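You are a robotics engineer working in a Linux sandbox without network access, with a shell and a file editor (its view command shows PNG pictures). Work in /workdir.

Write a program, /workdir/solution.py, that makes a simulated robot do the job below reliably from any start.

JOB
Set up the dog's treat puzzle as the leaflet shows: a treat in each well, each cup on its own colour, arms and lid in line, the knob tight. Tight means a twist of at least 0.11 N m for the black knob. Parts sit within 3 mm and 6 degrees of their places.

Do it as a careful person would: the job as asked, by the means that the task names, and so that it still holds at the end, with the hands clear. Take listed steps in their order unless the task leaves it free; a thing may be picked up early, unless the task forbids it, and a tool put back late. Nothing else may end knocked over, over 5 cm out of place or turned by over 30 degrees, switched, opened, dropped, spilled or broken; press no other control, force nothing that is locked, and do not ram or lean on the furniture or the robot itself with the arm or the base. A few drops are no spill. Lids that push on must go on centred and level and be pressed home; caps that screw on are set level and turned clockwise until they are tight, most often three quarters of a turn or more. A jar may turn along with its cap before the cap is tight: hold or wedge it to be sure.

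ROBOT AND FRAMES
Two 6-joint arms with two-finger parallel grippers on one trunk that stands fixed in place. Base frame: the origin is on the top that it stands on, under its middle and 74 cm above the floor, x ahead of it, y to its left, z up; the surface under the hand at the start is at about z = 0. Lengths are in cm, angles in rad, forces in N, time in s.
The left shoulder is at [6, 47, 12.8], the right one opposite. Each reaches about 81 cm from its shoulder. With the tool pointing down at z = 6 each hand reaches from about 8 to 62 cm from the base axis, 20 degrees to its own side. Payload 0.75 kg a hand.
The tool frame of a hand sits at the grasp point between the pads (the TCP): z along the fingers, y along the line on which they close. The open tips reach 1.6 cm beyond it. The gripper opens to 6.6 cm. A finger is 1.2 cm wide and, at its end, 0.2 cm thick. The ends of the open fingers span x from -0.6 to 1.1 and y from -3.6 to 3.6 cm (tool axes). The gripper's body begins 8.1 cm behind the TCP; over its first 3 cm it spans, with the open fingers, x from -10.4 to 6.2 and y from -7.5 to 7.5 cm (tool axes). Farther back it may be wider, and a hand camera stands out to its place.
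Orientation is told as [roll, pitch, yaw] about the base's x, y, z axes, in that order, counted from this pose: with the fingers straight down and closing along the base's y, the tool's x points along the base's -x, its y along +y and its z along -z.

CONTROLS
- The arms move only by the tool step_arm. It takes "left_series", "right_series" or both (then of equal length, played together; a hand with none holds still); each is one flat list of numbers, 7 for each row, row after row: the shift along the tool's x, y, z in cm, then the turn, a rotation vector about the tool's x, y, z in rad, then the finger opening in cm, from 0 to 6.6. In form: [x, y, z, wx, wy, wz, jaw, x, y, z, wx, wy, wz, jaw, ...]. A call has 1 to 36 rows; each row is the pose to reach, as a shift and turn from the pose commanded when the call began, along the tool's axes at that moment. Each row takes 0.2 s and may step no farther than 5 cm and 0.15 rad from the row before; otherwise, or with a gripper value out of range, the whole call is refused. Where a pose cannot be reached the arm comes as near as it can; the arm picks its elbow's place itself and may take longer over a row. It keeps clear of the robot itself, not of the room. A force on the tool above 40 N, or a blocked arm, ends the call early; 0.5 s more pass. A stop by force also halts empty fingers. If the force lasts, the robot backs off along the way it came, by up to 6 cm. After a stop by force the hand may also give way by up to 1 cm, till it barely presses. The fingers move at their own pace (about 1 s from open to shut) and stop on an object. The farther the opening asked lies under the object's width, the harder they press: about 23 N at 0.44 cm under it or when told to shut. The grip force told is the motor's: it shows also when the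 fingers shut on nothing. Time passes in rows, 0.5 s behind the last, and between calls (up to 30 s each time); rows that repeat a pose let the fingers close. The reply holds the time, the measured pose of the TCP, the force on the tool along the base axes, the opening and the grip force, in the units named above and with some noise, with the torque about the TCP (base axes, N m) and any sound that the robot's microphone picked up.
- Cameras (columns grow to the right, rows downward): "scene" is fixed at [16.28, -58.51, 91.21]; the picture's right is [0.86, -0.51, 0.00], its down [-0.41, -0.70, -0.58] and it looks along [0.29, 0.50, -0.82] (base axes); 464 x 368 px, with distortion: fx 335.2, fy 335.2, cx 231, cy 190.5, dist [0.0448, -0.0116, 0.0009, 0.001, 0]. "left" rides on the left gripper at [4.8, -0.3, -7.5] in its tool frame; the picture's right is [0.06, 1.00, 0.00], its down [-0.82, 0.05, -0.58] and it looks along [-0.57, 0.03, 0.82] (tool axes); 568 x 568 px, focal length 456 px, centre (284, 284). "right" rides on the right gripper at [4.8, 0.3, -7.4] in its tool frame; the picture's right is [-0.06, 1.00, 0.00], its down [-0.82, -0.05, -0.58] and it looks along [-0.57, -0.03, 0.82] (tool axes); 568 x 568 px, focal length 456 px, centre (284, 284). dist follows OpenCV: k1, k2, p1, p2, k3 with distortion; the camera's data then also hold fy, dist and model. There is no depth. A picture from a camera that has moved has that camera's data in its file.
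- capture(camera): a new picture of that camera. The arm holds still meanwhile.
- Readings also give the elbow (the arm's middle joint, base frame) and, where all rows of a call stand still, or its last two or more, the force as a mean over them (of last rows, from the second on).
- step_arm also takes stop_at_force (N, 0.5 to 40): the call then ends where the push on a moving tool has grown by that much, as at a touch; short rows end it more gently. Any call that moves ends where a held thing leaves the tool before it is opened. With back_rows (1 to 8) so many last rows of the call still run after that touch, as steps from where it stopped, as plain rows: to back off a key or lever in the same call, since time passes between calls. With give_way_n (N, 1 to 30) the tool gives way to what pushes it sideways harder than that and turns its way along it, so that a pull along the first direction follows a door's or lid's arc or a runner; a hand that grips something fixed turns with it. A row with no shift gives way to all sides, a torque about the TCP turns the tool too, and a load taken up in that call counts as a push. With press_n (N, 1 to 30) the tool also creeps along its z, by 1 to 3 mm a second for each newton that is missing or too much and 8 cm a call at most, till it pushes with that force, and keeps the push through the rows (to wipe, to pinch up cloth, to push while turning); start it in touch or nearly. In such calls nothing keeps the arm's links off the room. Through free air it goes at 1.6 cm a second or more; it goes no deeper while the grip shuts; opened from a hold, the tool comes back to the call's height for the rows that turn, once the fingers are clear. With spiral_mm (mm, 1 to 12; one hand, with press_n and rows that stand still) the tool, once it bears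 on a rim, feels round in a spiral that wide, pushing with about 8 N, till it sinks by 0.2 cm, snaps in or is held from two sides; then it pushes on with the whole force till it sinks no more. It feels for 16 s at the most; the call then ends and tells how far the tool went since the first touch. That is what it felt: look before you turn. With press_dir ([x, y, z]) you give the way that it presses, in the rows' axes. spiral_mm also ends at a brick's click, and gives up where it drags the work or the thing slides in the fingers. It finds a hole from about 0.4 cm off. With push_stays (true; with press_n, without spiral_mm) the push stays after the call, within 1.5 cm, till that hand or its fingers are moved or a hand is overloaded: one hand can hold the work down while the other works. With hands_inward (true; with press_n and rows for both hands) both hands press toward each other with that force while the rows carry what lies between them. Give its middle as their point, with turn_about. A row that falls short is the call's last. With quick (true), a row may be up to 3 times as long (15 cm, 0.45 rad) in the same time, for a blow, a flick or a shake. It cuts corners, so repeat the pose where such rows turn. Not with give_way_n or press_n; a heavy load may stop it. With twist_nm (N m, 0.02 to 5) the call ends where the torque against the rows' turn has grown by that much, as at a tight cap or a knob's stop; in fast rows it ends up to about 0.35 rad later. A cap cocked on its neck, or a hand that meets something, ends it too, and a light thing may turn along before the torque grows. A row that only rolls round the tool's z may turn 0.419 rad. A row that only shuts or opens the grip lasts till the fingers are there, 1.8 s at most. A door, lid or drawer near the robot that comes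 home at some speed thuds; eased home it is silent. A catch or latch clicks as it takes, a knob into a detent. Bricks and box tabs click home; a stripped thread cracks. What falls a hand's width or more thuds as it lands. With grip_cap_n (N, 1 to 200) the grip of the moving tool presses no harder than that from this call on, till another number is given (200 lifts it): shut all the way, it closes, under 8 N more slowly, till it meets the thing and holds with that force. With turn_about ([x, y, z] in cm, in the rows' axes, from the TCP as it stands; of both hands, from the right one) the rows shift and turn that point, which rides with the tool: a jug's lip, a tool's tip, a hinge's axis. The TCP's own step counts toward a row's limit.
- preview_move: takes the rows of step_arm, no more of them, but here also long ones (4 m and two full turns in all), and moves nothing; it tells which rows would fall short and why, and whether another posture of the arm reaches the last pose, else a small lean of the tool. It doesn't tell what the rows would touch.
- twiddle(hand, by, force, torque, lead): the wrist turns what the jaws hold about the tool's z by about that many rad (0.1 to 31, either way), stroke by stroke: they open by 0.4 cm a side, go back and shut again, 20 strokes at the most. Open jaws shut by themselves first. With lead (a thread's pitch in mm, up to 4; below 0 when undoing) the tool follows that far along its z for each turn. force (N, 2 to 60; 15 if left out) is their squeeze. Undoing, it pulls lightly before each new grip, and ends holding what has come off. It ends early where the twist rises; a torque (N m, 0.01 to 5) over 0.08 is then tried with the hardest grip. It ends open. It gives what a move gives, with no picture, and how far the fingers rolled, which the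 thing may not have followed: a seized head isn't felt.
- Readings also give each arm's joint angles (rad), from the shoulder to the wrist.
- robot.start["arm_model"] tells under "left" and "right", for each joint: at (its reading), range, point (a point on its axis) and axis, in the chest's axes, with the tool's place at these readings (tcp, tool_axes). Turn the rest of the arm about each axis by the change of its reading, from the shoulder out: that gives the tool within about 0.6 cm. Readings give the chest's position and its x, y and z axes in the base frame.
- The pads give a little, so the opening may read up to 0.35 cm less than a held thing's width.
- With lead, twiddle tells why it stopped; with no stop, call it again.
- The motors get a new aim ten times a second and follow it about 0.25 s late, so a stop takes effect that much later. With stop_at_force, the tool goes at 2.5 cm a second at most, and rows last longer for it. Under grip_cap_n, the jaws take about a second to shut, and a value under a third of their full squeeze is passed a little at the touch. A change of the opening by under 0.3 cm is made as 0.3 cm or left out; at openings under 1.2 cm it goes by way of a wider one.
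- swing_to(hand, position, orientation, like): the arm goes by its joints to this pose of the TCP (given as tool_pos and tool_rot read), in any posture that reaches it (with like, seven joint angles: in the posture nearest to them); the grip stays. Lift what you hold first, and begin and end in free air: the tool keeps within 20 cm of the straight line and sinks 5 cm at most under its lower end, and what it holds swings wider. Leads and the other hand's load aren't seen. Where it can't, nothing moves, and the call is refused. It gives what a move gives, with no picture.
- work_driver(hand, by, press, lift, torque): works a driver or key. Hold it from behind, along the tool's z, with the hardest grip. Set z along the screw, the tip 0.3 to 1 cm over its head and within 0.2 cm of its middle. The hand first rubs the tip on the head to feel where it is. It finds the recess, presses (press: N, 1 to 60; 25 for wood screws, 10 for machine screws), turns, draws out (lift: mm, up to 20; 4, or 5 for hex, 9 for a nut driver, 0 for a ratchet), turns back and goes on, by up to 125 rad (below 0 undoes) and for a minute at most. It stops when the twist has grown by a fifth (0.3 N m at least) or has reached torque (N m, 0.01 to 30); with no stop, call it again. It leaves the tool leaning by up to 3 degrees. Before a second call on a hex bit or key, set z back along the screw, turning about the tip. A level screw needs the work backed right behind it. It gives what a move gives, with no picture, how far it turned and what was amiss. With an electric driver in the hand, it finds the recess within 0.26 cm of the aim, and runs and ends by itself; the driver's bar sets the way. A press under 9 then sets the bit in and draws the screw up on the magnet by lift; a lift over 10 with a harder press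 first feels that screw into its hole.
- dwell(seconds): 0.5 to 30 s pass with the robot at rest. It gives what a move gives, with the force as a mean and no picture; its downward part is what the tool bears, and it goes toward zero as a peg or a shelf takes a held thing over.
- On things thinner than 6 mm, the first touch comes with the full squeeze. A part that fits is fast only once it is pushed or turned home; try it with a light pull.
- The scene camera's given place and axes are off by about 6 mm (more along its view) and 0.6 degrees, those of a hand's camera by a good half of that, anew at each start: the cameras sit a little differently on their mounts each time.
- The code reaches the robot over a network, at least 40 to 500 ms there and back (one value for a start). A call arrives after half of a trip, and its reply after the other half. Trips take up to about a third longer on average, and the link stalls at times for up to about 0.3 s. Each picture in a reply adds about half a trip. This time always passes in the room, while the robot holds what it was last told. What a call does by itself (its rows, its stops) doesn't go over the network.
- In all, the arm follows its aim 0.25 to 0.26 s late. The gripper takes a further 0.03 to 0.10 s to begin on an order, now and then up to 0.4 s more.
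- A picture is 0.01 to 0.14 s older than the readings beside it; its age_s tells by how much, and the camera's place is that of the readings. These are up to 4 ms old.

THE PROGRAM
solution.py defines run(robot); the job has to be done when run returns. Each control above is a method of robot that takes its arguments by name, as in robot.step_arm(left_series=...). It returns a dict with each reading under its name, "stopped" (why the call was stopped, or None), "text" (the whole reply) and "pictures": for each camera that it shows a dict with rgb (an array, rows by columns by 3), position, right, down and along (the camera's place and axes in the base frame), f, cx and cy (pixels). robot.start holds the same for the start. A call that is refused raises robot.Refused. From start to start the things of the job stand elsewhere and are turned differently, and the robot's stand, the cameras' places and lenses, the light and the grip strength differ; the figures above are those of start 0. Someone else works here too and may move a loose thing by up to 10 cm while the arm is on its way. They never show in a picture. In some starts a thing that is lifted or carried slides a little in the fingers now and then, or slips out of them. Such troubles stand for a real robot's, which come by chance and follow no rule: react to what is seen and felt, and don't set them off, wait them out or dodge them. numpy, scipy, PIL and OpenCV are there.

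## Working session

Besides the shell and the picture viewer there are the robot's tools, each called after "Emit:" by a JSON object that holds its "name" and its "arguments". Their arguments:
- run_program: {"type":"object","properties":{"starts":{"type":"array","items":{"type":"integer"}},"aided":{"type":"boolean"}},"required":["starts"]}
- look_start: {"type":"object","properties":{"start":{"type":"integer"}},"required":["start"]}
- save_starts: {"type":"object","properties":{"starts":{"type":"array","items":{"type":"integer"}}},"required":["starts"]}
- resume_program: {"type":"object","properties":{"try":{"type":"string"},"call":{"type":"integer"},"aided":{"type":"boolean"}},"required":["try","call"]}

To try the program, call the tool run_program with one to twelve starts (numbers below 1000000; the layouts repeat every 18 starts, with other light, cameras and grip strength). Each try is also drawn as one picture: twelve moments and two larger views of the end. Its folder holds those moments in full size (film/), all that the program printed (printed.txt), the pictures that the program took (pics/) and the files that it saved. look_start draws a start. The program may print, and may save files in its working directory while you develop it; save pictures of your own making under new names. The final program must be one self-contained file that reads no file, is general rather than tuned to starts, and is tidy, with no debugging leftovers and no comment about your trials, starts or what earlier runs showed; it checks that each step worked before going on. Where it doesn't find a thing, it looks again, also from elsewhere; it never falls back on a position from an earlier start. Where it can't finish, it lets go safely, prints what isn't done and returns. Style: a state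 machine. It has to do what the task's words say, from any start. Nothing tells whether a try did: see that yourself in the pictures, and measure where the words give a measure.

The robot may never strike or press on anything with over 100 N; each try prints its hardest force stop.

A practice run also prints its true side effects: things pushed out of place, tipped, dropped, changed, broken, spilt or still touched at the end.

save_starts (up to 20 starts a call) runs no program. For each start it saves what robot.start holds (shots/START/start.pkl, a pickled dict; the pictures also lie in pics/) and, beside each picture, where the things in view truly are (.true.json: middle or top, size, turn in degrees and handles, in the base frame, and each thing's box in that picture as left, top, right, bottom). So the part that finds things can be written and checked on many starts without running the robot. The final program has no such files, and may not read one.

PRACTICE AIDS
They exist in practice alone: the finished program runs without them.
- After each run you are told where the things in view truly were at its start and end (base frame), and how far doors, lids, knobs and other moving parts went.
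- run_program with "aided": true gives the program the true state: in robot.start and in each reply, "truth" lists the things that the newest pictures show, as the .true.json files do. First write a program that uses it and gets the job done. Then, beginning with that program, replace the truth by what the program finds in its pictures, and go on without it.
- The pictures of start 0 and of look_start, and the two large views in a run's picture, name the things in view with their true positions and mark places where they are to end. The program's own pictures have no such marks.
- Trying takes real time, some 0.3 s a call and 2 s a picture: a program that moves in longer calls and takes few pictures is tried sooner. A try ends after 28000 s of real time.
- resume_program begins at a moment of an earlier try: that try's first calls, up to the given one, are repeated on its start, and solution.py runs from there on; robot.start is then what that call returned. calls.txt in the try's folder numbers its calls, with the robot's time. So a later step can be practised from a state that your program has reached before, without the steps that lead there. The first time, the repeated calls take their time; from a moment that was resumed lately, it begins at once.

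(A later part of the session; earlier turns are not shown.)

```bash
cd /workdir && cat src/h_job.py
```

```text
# ---------------------------------------------------------------- the job

class Job(Rig):
    """The state machine: each state is a method that returns the next one."""

    TRIES = 8           # setbacks in one step
    PATIENCE = 200      # states in one step
    FRESH_STARTS = 2    # new surveys when a step leads nowhere
    TIGHT = 0.17        # N m over the twist of the freely turning knob
    ASKEW = 0.07        # rad by which board, arms and lid may differ
    COMB = 5.2          # this far from the post the layers are squeezed into line
    RIM_GAP = 0.4       # the fingertips stay this far over a well

    def __init__(self, robot):
        super().__init__(robot)
        self.steps = leaflet()
        self.knob = next(step for step in self.steps if step.name == "knob")
        self.task = self.step = self.part = self.stance = self.spot = self.origin = self.stroke = self.lost_at = None
        self.setbacks = self.effort = self.fumbles = self.fresh_starts = 0
        self.ruled_out, self.pictures, self.free_twists = [], [], []
        self.is_tight = False

    @property
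    def hand(self):
        return self.stance.hand

    def run(self):
        state = self.survey
        while state:
            self.effort += 1
            try:
                if self.setbacks > self.TRIES or self.effort > self.PATIENCE:
                    raise GiveUp("this step keeps failing")
                state = state()
            except (Setback, self.robot.Refused) as trouble:
                print(trouble)
                self.setbacks += 1
                state = self.recover
            except GiveUp as reason:
                print(reason)
                state = self.start_afresh if self.fresh_starts < self.FRESH_STARTS else self.give_up()
                self.setbacks = self.effort = 0

    # getting to know the table

    def survey(self):
        for hand in self.hands:
            self.park(hand)
        self.pictures, self.calibration.board_has_moved = [], False
        for hand in self.hands:
            pictures, hand.jaw = [], FULL_OPENING
            for azimuth in self.SURVEY:
                self.go(hand, hand.arm.outlook(azimuth * hand.arm.side, 22, 30, -0.2))
                pictures.append(hand.snap())
            if not hand.learn_camera(pictures):
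                raise Setback(f"the {hand.name} camera doesn't show its fingers well")
            self.pictures += [(hand, picture) for picture in pictures]
            for picture in pictures:
                self.see_board(hand, hand.view(picture), [])
        return self.calibrate

    def calibrate(self):
        if not self.knows_board:
            self.find_board(self.hands)
        for hand in reversed(self.hands):
            good = 0
            for place in self.BOARD_VIEWS:
                for _, view in self.looks([(hand, viewpoint(hand, self.scene.board[0], *place))]):
                    fit = self.see_board(hand, view, [])
                    good += bool(fit and fit.information.any())
                if good == 5:
                    break
            if good < 3:
                self.find_board([hand])
                raise Setback(f"the {hand.name} hand has seen too little of the board")
        return self.survey if self.calibration.board_has_moved else self.take_stock

    def take_stock(self):
        views = [hand.view(picture) for hand, picture in self.pictures]
        sightings = [sighting for view in views for sighting in self.scene.sightings(view, SHAPES)]
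        self.scene.loose, self.scene.walls = [], Scene.ROBOT
        self.scene.adopt(sightings)
        self.scene.map_table(views)
        self.scene.loose = []
        self.scene.adopt(sightings)
        return self.next_step

    # choosing what to do

    def next_step(self):
        placed, turns = self.scene.placed, self.scene.turns()
        is_askew = np.ptp([0.0, *turns.values()]) > self.ASKEW * (1 if self.is_tight else 2)
        tasks = [(layer, self.square) for layer in turns if is_askew]
        tasks += [(self.knob, self.reach_knob)] * (self.knob in placed and not self.is_tight)
        tasks += [(step, self.locate) for step in self.steps if step not in placed] + [(None, self.review)]
        if tasks[0] != self.task:
            self.task, self.setbacks, self.effort, self.ruled_out = tasks[0], 0, 0, []
        self.step, state = self.task
        self.part = placed.get(self.step, self.part)
        return state

    def candidates(self):
        return [part for part in self.scene.loose if part.name == self.step.name]

    def search(self, places):
        for hand, view in self.looks(places):
            self.see_board(hand, view, [])
            if self.scene.adopt(self.scene.sightings(view, [self.step.name], strays=True)):
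                break

    def locate(self):
        """Looks for the step's part, first where it was last known to be."""
        lost_at, self.lost_at = self.lost_at, None
        board, hands = self.scene.board[0], self.nearest_first(self.origin[0]) if self.origin else self.hands
        if lost_at is not None:
            hands = self.nearest_first(lost_at)
            self.search(self.places_round(lost_at, hands[:1])[:5])
        if not self.candidates():
            self.search(self.places_anywhere(hands[:1]) + self.places_round(board, self.nearest_first(board)[:1])
                        + self.places_anywhere(hands[1:]))
        if not self.candidates():
            raise GiveUp(f"no {self.step.name} can be found")
        for part in self.candidates():
            if part.shape.ends and not part.shape.is_round:
                self.search(self.places_along(part.pose))
        return self.plan

    def goal(self):
        """Where the step's part is to be let go, and the height from which it has to go straight down."""
        shape, seat = SHAPES[self.step.name], self.scene.seat(self.step)
        lowest = self.step.rim + self.RIM_GAP + shape.bite - shape.height
        return raised(seat, max(0.0, lowest - seat[0][2])), self.step.entry

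    def target(self):
        return (self.spot, 1.0) if self.spot else self.goal()

    def stances(self, pose, entry, obstacles, among=None):
        shape = self.part.shape
        return [best_stance(grip, shape, pose, entry + 0.8 - pose[0][2], obstacles, self.ruled_out)
                for grip in among or grips(self.hands, shape)]

    def seatings(self, obstacles):
        """The stances at the goal; a part goes onto the post only if it is held by its middle."""
        return [replace(put, cost=np.inf) if put.along else put for put in self.stances(*self.goal(), obstacles)]

    def resting_place(self, picks, puts, obstacles):
        """The best spot on the table to set the part down at and take it anew: (cost, pick, spot)."""
        shape, room = self.part.shape, self.scene.room(self.part)
        picks = [pick for pick in picks if pick.cost < np.inf]
        shoulders = [[way.hand.arm.shoulder for way in ways if way.cost < np.inf] for ways in (picks, puts)]
        best, spots = (np.inf, None, None), []
        if not all(shoulders):
            return best
        for i, j in np.argwhere(room[::2, ::2] > shape.half_width + 1.0) * 2:
            for yaw in [0.0] if shape.is_round else np.arange(6) * np.pi / 6:
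                ends = np.outer([-1, 1], rz(yaw)[:2, 0]) * (shape.half_length - shape.half_width) + [i, j]
                if ndimage.map_coordinates(room, ends.T, order=1).min() > shape.half_width + 1.0:
                    spot = upright(*self.scene.CELLS[i, j], yaw)
                    reach = max(norm(np.array(side) - spot[0], axis=1).min() for side in shoulders)
                    spots.append((max(reach, 50.0) - 0.5 * min(room[i, j], 7.0), spot))
        for _, spot in sorted(spots, key=lambda spot: spot[0])[:40]:
            cost, pick = best_move(picks, self.stances(spot, 2.0, obstacles, picks))
            if cost < best[0]:
                cost += best_move(self.stances(spot, 2.0, obstacles), puts)[0]
                best = min(best, (cost, pick, spot), key=lambda way: way[0])
        return best

    def plan(self):
        shoulder = self.nearest_first(np.mean([part.pose[0] for part in self.candidates()], axis=0))[0].arm.shoulder

        def rank(part):
            """First the part already chosen, then one that has fallen on the puzzle, then those in the tray."""
            is_low = part.pose[0][2] < 1.5
            return part is not self.part, is_low, not self.scene.is_in_tray(part), norm(part.pose[0] - shoulder)

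        for self.part in sorted(self.candidates(), key=rank):
            obstacles = self.scene.obstacles(but=self.part)
            picks = self.stances(self.part.pose, self.part.pose[0][2] + self.part.shape.bite + 1.2, obstacles)
            self.stance, self.spot = min(picks, key=lambda pick: pick.cost), None
            if self.stance.cost == np.inf:
                continue
            if self.part.shape.is_tipped:
                return self.approach
            puts = self.seatings(obstacles)
            if min(put.cost for put in puts) == np.inf:
                raise GiveUp(f"no hand can bring the {self.step.name} {self.step.where}")
            cost, self.stance = best_move(picks, puts)
            if cost > 3.0:
                detour, pick, spot = self.resting_place(picks, puts, obstacles)
                if detour + 1.5 < cost:
                    cost, self.stance, self.spot = detour, pick, spot
            if cost < np.inf:
                return self.approach
        raise GiveUp(f"no hand can take the {self.step.name}")

    # taking a part

    def yaw_at(self, pose):
        """The stance's heading, made to agree with a long part at a pose."""
        return self.stance.yaw + (0.0 if self.part.shape.is_round else wrap(heading(pose[1]) - self.stance.yaw, np.pi))

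    def pick_pose(self):
        pose = self.part.pose
        return grip_pose(self.part.shape, pose, self.yaw_at(pose), self.stance.tilt, self.stance.along)

    def refit(self, view, slack):
        shape, pose = self.part.shape, self.part.pose
        hidden = self.scene.clutter(view, shape, pose[0][2] + 0.8 * shape.height)
        return fit_resting(view, shape, pose, slack, hidden, may_lean=lean(pose[1]) > 0.03)

    def rule_out(self, tool):
        self.ruled_out.append((self.hand.name, tool))

    def approach(self):
        hand, part, shape = self.hand, self.part, self.part.shape
        hand.jaw = jaw_for(shape)
        self.go(hand, backed(self.pick_pose(), shape.bite + 4.5))
        if not hand.can_reach(self.pick_pose()):
            self.rule_out(self.pick_pose())
            return self.plan
        view = hand.look()
        fit = self.refit(view, 1.0)
        if fit.match > 0.7 and fit.seen > 0.25:
            was, part.pose = part.pose, fit.pose
            turned_by = 0.0 if shape.is_round else abs(wrap(heading(part.pose[1]) - heading(was[1]), np.pi))
            return self.plan if norm(part.pose[0] - was[0]) > 1.5 or turned_by > 0.15 else self.grasp
        self.scene.loose = [other for other in self.scene.loose if other.name != part.name]
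        self.scene.adopt(self.scene.sightings(view, [part.name], strays=True))
        if not self.candidates():
            self.lost_at = part.pose[0]
            self.rule_out(self.pick_pose())
            raise Setback(f"the {part.name} isn't where it was")
        self.part = min(self.candidates(), key=lambda other: norm(other.pose[0] - part.pose[0]))
        return self.plan

    def grasp(self):
        hand, part, shape = self.hand, self.part, self.part.shape
        self.rule_out(self.pick_pose())             # unless it works
        hand.nudge(raised(self.pick_pose(), shape.bite + 1.2), TIP)
        fit = self.refit(hand.look(), 0.4)
        if norm(fit.twist[:3]) > 0.6 or fit.match < (0.35 if norm(fit.twist[:3]) < 0.25 else 0.55):
            raise Setback(f"the {part.name} has moved")
        part.pose = fit.pose
        hand.settle(raised(self.pick_pose(), shape.bite + 0.5), TIP, 0.2, 0.35)
        if shape.bite > 0.8:
            hand.nudge(raised(self.pick_pose(), 0.6), TIP)
        hand.settle(self.pick_pose(), TIP, 0.12, 0.15)
        hand.shut(shape.squeeze)
        if not hand.fits_round(shape):
            raise Setback(f"the fingers missed the {part.name}")
        self.ruled_out.pop()
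        self.origin, self.fumbles = hand.tool, 0
        lever = (shape.height - shape.bite / 2) * UP
        held = compose(invert(hand.tool), part.pose)
        axes = attitude(0.0, -np.arcsin(held[1][0, 2])).T
        self.scene.loose.remove(part)
        part.shape = shape if shape.is_tipped else SHAPES[part.name]
        part.pose, hand.load = (apply(held, lever) * [1.0, 0.0, 1.0] - axes @ lever, axes), part
        hand.slide(raised(hand.tool, 2.5))
        hand.look()
        return self.carry

    # putting it in its place

    def tool_over(self, z):
        """The tool's pose with the part upright over its target, its underside at a height."""
        pose = self.target()[0]
        return compose(upright(*pose[0][:2], z, self.yaw_at(pose)), invert(self.part.pose))

    def underside(self):
        return apply(self.hand.tool, self.part.pose[0])[2]

    def set_aside(self):
        """Chooses a spot at which the part in the hand is put down to be taken anew."""
        obstacles = self.scene.obstacles()
        self.spot = self.resting_place([replace(self.stance, cost=0.0)], self.seatings(obstacles), obstacles)[2]
        if self.spot is None:
            raise GiveUp(f"no hand can bring the {self.step.name} {self.step.where}")
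        return self.carry

    def righting_pose(self):
        """The tool's pose that sets a tipped part down in the open, turned about the line of the jaws if it can be."""
        hand, part, room = self.hand, self.part, self.scene.room(self.part)
        tilt = RIGHTED_TILT if self.stance.tilt in RIGHTING_TILTS else 0.0
        lowest = np.vstack([apply(part.pose, part.shape.hull), LOW_CORNERS]) @ attitude(0.0, tilt)[2]
        obstacles, ways = self.scene.obstacles(), []
        for (i, j), turn in product(np.argwhere(room[::3, ::3] > part.shape.half_width + 1.0) * 3, (-2, 2, -1, 1, 0)):
            spot = self.scene.CELLS[i, j]
            tool = spot + (0.2 - lowest.min()) * UP, attitude(hand.arm.azimuth(spot) + turn * np.pi / 4, tilt)
            if 28 < norm((spot - hand.arm.shoulder)[:2]) < 54 and hand.margin(tool) > 0.1:
                space = min(room[i, j], 8.0) + 0.5 * min(norm(self.scene.walls - spot, axis=1).min(), 20.0)
                ways.append((0.1 * norm(spot - hand.tool[0]) - space - 3.0 * abs(turn), tool))
        best = np.inf, None
        for cost, tool in sorted(ways, key=lambda way: way[0]):
            if cost > best[0]:
                break
            next_grips = [(tool[0], attitude(heading(tool[1]) + turn, RIGHTING_TILTS[1])) for turn in (0.0, np.pi)]
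            gaps = [gripper_gap(obstacles, pose, FULL_OPENING) for pose in (tool, backed(tool, 5.0), *next_grips)]
< truncated lines 299-350 >
...lf.part.pose[0], tolerance, 0.25)
        return self.insert

    def sink(self, z, slack):
        """Lowers the part's underside to a height; False if something holds it up."""
        for push in (0.0, 0.3, 0.5):
            if self.underside() < z + slack:
                break
            if push == 0.5 and self.target()[1] == POST_TOP and self.underside() > min(z + 0.5, POST_TOP - 0.25):
                self.hand.feel_for_hole()
            if self.underside() > z + slack:
                self.hand.nudge(self.tool_over(z - push), self.part.pose[0], touching=True)
        return self.underside() < z + slack

    def is_on_thread(self):
        """The knob sinks only a little onto the post, so both are measured anew."""
        view, board = self.hand.look(), self.scene.board
        knob = apply(view.tool, self.part.pose[0])
        fit = self.see_board(self.hand, view)
        knob = apply(invert(fit.pose if fit and fit.slack(10.0) < 0.1 else board), knob)
        return norm(knob[:2]) < 0.28 and knob[2] < POST_TOP - 0.18

    def insert(self):
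        (bottom, entry), hand = self.target(), self.hand
        bottom = bottom[0][2]
        is_down = all(self.sink(z, 0.45) for z in entry - np.array([0.8, 2.2, 3.7, 5.2, 6.7]) if z > bottom + 0.6)
        if is_down and self.step.rim and not self.spot:
            bottom = max(self.step.seat[2], self.underside() - tip_level(hand.tool) + self.step.rim + self.RIM_GAP)
            is_down = self.sink(bottom, 0.25)
            hand.settle(self.tool_over(bottom), self.part.pose[0], 0.12, 0.2)
        elif is_down:
            self.sink(bottom - 0.1, 0.25)
            is_threaded = self.step is self.knob and not self.spot
            is_down = self.is_on_thread() if is_threaded else self.underside() < bottom + 0.4
        if not is_down:
            hand.slide(self.tool_over(entry + 1.0))
            raise Setback(f"the {self.part.name} doesn't go down")
        return self.release

    def release(self):
        hand, part = self.hand, self.part
        pose = compose(hand.tool, part.pose)
        hand.open(jaw_for(part.shape) - 0.6 * (self.step.rim > 0))
        hand.load = None
        part.pose = upright(*pose[0][:2], 0.0 if self.spot else self.step.seat[2], heading(pose[1]))
        hand.slide(raised(hand.tool, max(part.shape.bite + 6.0, self.target()[1] + 3 - pose[0][2])))
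        if self.spot:
            self.scene.loose.append(part)
            return self.plan
        part.pose = compose(invert(self.scene.board), part.pose)
        self.scene.placed[self.step] = part
        return self.check

    # turning things on the post

    def post_grip(self, yaw):
        """The tool's pose round the step's part on the post."""
        pose = compose(self.scene.board, upright(0.0, 0.0, self.part.pose[0][2] + 0.2))
        return grip_pose(self.part.shape, pose, yaw, self.stance.tilt, 0.0)

    def swing_round(self, yaw):
        """Turns the hand about the post to a heading."""
        was, self.stance.yaw = self.stance.yaw, yaw
        if self.stance.tilt == 0.0:
            self.hand.roll(was - yaw)
        else:
            yaws = np.linspace(was, yaw, 2 + int(abs(yaw - was) / 0.08))[1:]
            self.hand.travel([self.post_grip(yaw) for yaw in yaws], touching=self.hand.jaw == 0.0)

    def hover_over_post(self, pose, opening):
        self.hand.jaw = opening
        self.go(self.hand, raised(pose, KNOB_LOOSE + SHAPES["knob"].height + 1.5 - tip_level(pose)))

    def look_at_post(self):
        view = self.hand.look()
        if not self.see_board(self.hand, view):
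            self.hand.slide(raised(self.hand.tool, 4.0))
            self.find_board([self.hand])
            raise Setback("the board isn't where it was")
        return view

    def reach_knob(self):
        """Brings that hand over the knob which can turn it in the longest strokes."""
        shape, pose = self.part.shape, compose(self.scene.board, self.part.pose)
        obstacles = self.scene.obstacles(but=self.part)
        strokes = [(grip, stroke_of(grip, shape, pose, obstacles)) for grip in grips(self.hands, shape)]
        self.stance, self.stroke = max(strokes, key=lambda way: (
            np.ptp(way[1]) / (1 + 5 * abs(way[0].tilt)) - 0.001 * norm(way[0].hand.arm.shoulder - pose[0])))
        if np.ptp(self.stroke) < 0.3:
            raise GiveUp("no hand can turn the knob")
        self.stance.yaw = self.stroke[0]
        self.hover_over_post(self.post_grip(self.stance.yaw), 5.4)
        return self.grip_knob

    def grip_knob(self):
        hand, knob = self.hand, self.part
        fit = self.inspect(self.step, self.look_at_post())
        if fit.match < 0.6:
            raise Setback("the knob isn't seen on the post")
        knob.pose = upright(0.0, 0.0, np.clip(fit.pose[0][2], KNOB_HOME, KNOB_LOOSE))
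        hand.settle(self.post_grip(self.stance.yaw), TIP * [0.0, 0.0, 0.5], 0.1, 0.3)
        hand.shut(18.0 + 4.0 * self.setbacks)
        if not hand.fits_round(knob.shape):
            raise Setback("the fingers missed the knob")
        if knob.pose[0][2] > KNOB_LOOSE - 0.12:
            hand.nudge(raised(hand.tool, -0.3), TIP, touching=True)
        return self.turn_knob

    def turn_knob(self):
        """One stroke; near its home the knob is turned bit by bit, feeling the twist."""
        hand, (start, end) = self.hand, self.stroke
        is_high = self.part.pose[0][2] > KNOB_HOME + 0.35
        excess = strained = 0.0
        while self.stance.yaw > end and not self.is_tight:
            stride = 2.0 if is_high else 0.5 if excess < 0.07 else 0.2
            self.swing_round(max(end, self.stance.yaw - stride))
            if is_high:
                self.free_twists.append(hand.twist)
                continue
            free = np.median(self.free_twists or [0.1])
            excess = hand.twist - free
            self.is_tight = excess > self.TIGHT and hand.feel_twist() - free > self.TIGHT
            strained += stride * (excess > 0.1)
            if strained > 1.5 and not self.is_tight:
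                raise Setback("the fingers slip on the knob")
        hand.open(5.4)
        if self.is_tight:
            hand.slide(raised(hand.tool, 5.0))
            return self.see_stack
        self.swing_round(start)
        return self.grip_knob

    def comb_for(self, shape, level, was, goal):
        """The best stance in which to turn the layers from a height up, from one heading on the board to another."""
        start, end = (compose(self.scene.board, upright(0.0, 0.0, level, yaw)) for yaw in (was, goal))
        obstacles = self.scene.obstacles()

        def can_begin(comb):
            tool = grip_pose(shape, start, comb.yaw + was - goal, comb.tilt, 0.0)
            return min(comb.hand.margin(tool), comb.hand.margin(raised(tool, 8.0))) > 0.0

        combs = [best_stance(replace(grip, along=along), shape, end, 8.0, obstacles, self.ruled_out)
                 for grip in grips(self.hands, shape) if not grip.along for along in (self.COMB, -self.COMB)]
        combs = [comb for comb in combs if comb.cost < np.inf and can_begin(comb)]
        if not combs:
            raise GiveUp("no hand can turn the arms")
        return min(combs, key=lambda comb: comb.cost + 2.5 * abs(comb.tilt))

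    def square(self):
        """Combs the layers into line: the fingers go down beside the post, slide out to one end and shut.

        Layers that stand right across a lower one are first turned towards that.
        """
        layers = list(self.scene.turns())
        turns = np.unwrap([0.0, *self.scene.turns().values()], period=np.pi)
        while np.ptp(turns[1:]) > 0.85:
            layers, turns = layers[1:], turns[1:]
        was = (turns[1:].min() + turns[1:].max()) / 2
        goal = was + np.clip(wrap(turns[0] - was, np.pi), -0.5, 0.5)
        for layer in layers:
            self.scene.turn_layer(layer, goal)
        shape = SHAPES[layers[0].name]
        level = layers[0].seat[2] + shape.bite - 0.45 * shape.height
        self.stance = comb = self.comb_for(shape, level, was, goal)
        hand, turn = self.hand, was - goal

        def grip(share, along):
            middle = compose(self.scene.board, upright(0.0, 0.0, level))
            return grip_pose(shape, middle, comb.yaw + share * turn, comb.tilt, along)

        self.hover_over_post(grip(1.0, 0.0), FULL_OPENING)
        self.look_at_post()
        hand.settle(raised(grip(1.0, 0.0), hand.tool[0][2] - grip(1.0, 0.0)[0][2] - 1.0), TIP, 0.2, 0.4)
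        hand.slide(grip(1.0, 0.0), 0.8)
        hand.travel([grip(share, 0.0) for share in np.linspace(1.0, 0.0, 2 + int(abs(turn) / 0.05))]
                    + [grip(0.0, along) for along in np.linspace(0.0, comb.along, 10)])
        hand.settle(grip(0.0, comb.along), TIP, 0.1, 0.3)
        hand.shut(6.0)
        hand.open(FULL_OPENING)
        hand.slide(raised(hand.tool, TRAVEL_HEIGHT - hand.tool[0][2]))
        return self.see_stack

    # making sure

    def inspect(self, step, view):
        """Fits a placed part in a picture."""
        part = self.scene.placed[step]
        shape, pose = part.shape, compose(self.scene.board, part.pose)
        above = [(other, there) for other, there in self.scene.on_board(but=part)
                 if other is POST and step is not self.knob or there[0][2] > pose[0][2] + 0.8 * shape.height]
        hidden = self.scene.clutter(view, shape, 0.0, part) if shape.colour in SPOTS else self.scene.hidden(view, above)
        if part.name == "treat":
            return fit_sunk_treat(view, self.scene.seat(step), hidden)
        if shape.is_round:
            return fit_shape(view, shape, pose, [0.3, 0.3, 0.15, 0.003, 0.003, 0.003], 14, hidden=hidden)
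        best = None
        for turn in sorted(np.arange(-16, 16) * np.pi / 32, key=abs):
            guess = compose(self.scene.seat(step), (np.zeros(3), part.pose[1] @ rz(turn)))
            fit = fit_shape(view, shape, guess, [0.05, 0.05, 0.05, 0.003, 0.003, 0.1], 9, hidden=hidden)
            best = fit if best is None or fit.match > best.match + 0.1 and fit.seen > 0.12 else best
            if best.match > 0.75 or best.seen < 0.12:
                break
        return best

    def see_layers(self, view):
        """Notes how the arms and the lid on the post are turned; gives those that were seen."""
        seen = set()
        for layer in reversed(self.scene.turns()):
            fit = self.inspect(layer, view)
            if fit.seen > 0.12 and fit.match > 0.65 and fit.information[5, 5] > 1 / 0.005 ** 2:
                self.scene.turn_layer(layer, heading(fit.pose[1]) - heading(self.scene.board[1]))
                seen.add(layer)
        return seen

    def see_stack(self):
        """Looks at the layers from the side until the turn of each is known."""
        unseen = set(self.scene.turns())
        for hand, view in self.looks(self.places_beside_stack(self.hand)):
            if self.see_board(hand, view, []):
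                unseen -= self.see_layers(view)
            if not unseen:
                return self.next_step
        turns = self.scene.turns()
        for layer, above in reversed(list(zip(turns, list(turns)[1:]))):
            if layer in unseen:
                self.scene.turn_layer(layer, self.scene.turns()[above])
        raise Setback("the arms and the lid can't be made out")

    def confirm(self, step, views):
        """Makes sure that a placed part is in its seat; if not, it counts as loose or lost."""
        part = self.scene.placed[step]
        for hand, view in views:
            if not self.see_board(hand, view, []):
                continue
            self.see_layers(view)
            fit, seat = self.inspect(step, view), self.scene.seat(step)
            if fit.seen > 0.15 and fit.match > 0.6:
                off = fit.pose[0] - seat[0]
                if part.shape.is_round:
                    part.pose = upright(*apply(invert(self.scene.board), fit.pose[0])[:2], step.seat[2])
                if part.name == "treat" or norm(off[:2]) < 0.23 and off[2] < 0.35:
                    return
                part.pose = compose(self.scene.board, part.pose)
                self.scene.loose.append(part)
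                break
        else:
            self.lost_at = self.scene.seat(step)[0]
        self.part = self.scene.placed.pop(step)
        raise Setback(f"the {step.name} doesn't sit {step.where}")

    def check(self):
        places = self.places_close_to(self.scene.seat(self.step)[0], [self.hand])
        self.confirm(self.step, chain([(self.hand, self.hand.look())], self.looks(places)))
        return self.next_step

    def review(self):
        """A last look at the cups and the layers."""
        for step in self.steps:
            if "cup" in step.name:
                seat = self.scene.seat(step)[0]
                self.confirm(step, self.looks(self.places_close_to(seat, self.nearest_first(seat))))
        self.see_stack()
        return self.finish if self.next_step() == self.review else self.next_step

    def finish(self):
        for hand in self.hands:
            self.park(hand)
        print("The puzzle is set up.")

    # when things go wrong

    def recover(self):
        if self.task is None:
            return self.survey
        if self.stance is None:
            return self.next_step
        hand = self.hand
        hand.pause()
        load, below = hand.load, hand.tool[0] * [1.0, 1.0, 0.0]
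        if load and hand.fits_round(load.shape):
            self.fumbles += 1
            return self.set_aside if self.fumbles > 1 else self.carry
        hand.let_go()
        hand.slide(raised(hand.tool, max(0.0, TRAVEL_HEIGHT - hand.tool[0][2])))
        if load and norm((self.scene.seat(self.step)[0] - below)[:2]) < 2.0:
            load.pose, self.scene.placed[self.step] = upright(*self.step.seat), load
            return self.check
        if load:
            self.lost_at = below
        return self.next_step

    def put_back(self, hand):
        if hand.load:
            self.go(hand, raised(self.origin, 4.0))
            hand.slide(raised(self.origin, 0.2))

    def clear_hands(self):
        """Puts back what is in the hand and moves both hands away."""
        for hand in sorted(self.hands, key=lambda hand: hand.jaw):
            for action in (self.put_back, Hand.let_go, self.park):
                try:
                    action(hand)
                except (Setback, self.robot.Refused) as trouble:
                    print(trouble)

    def start_afresh(self):
        self.clear_hands()
        self.task, self.lost_at, self.fresh_starts = None, None, self.fresh_starts + 1
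        return self.survey

    def give_up(self):
        self.clear_hands()
        left = [f"{step.name} {step.where}" for step in self.steps if step not in self.scene.placed]
        left += ["knob tight"] * (not self.is_tight)
        print("Not done:", "; ".join(left) or "arms and lid in line")


def run(robot):
    Job(robot).run()
```

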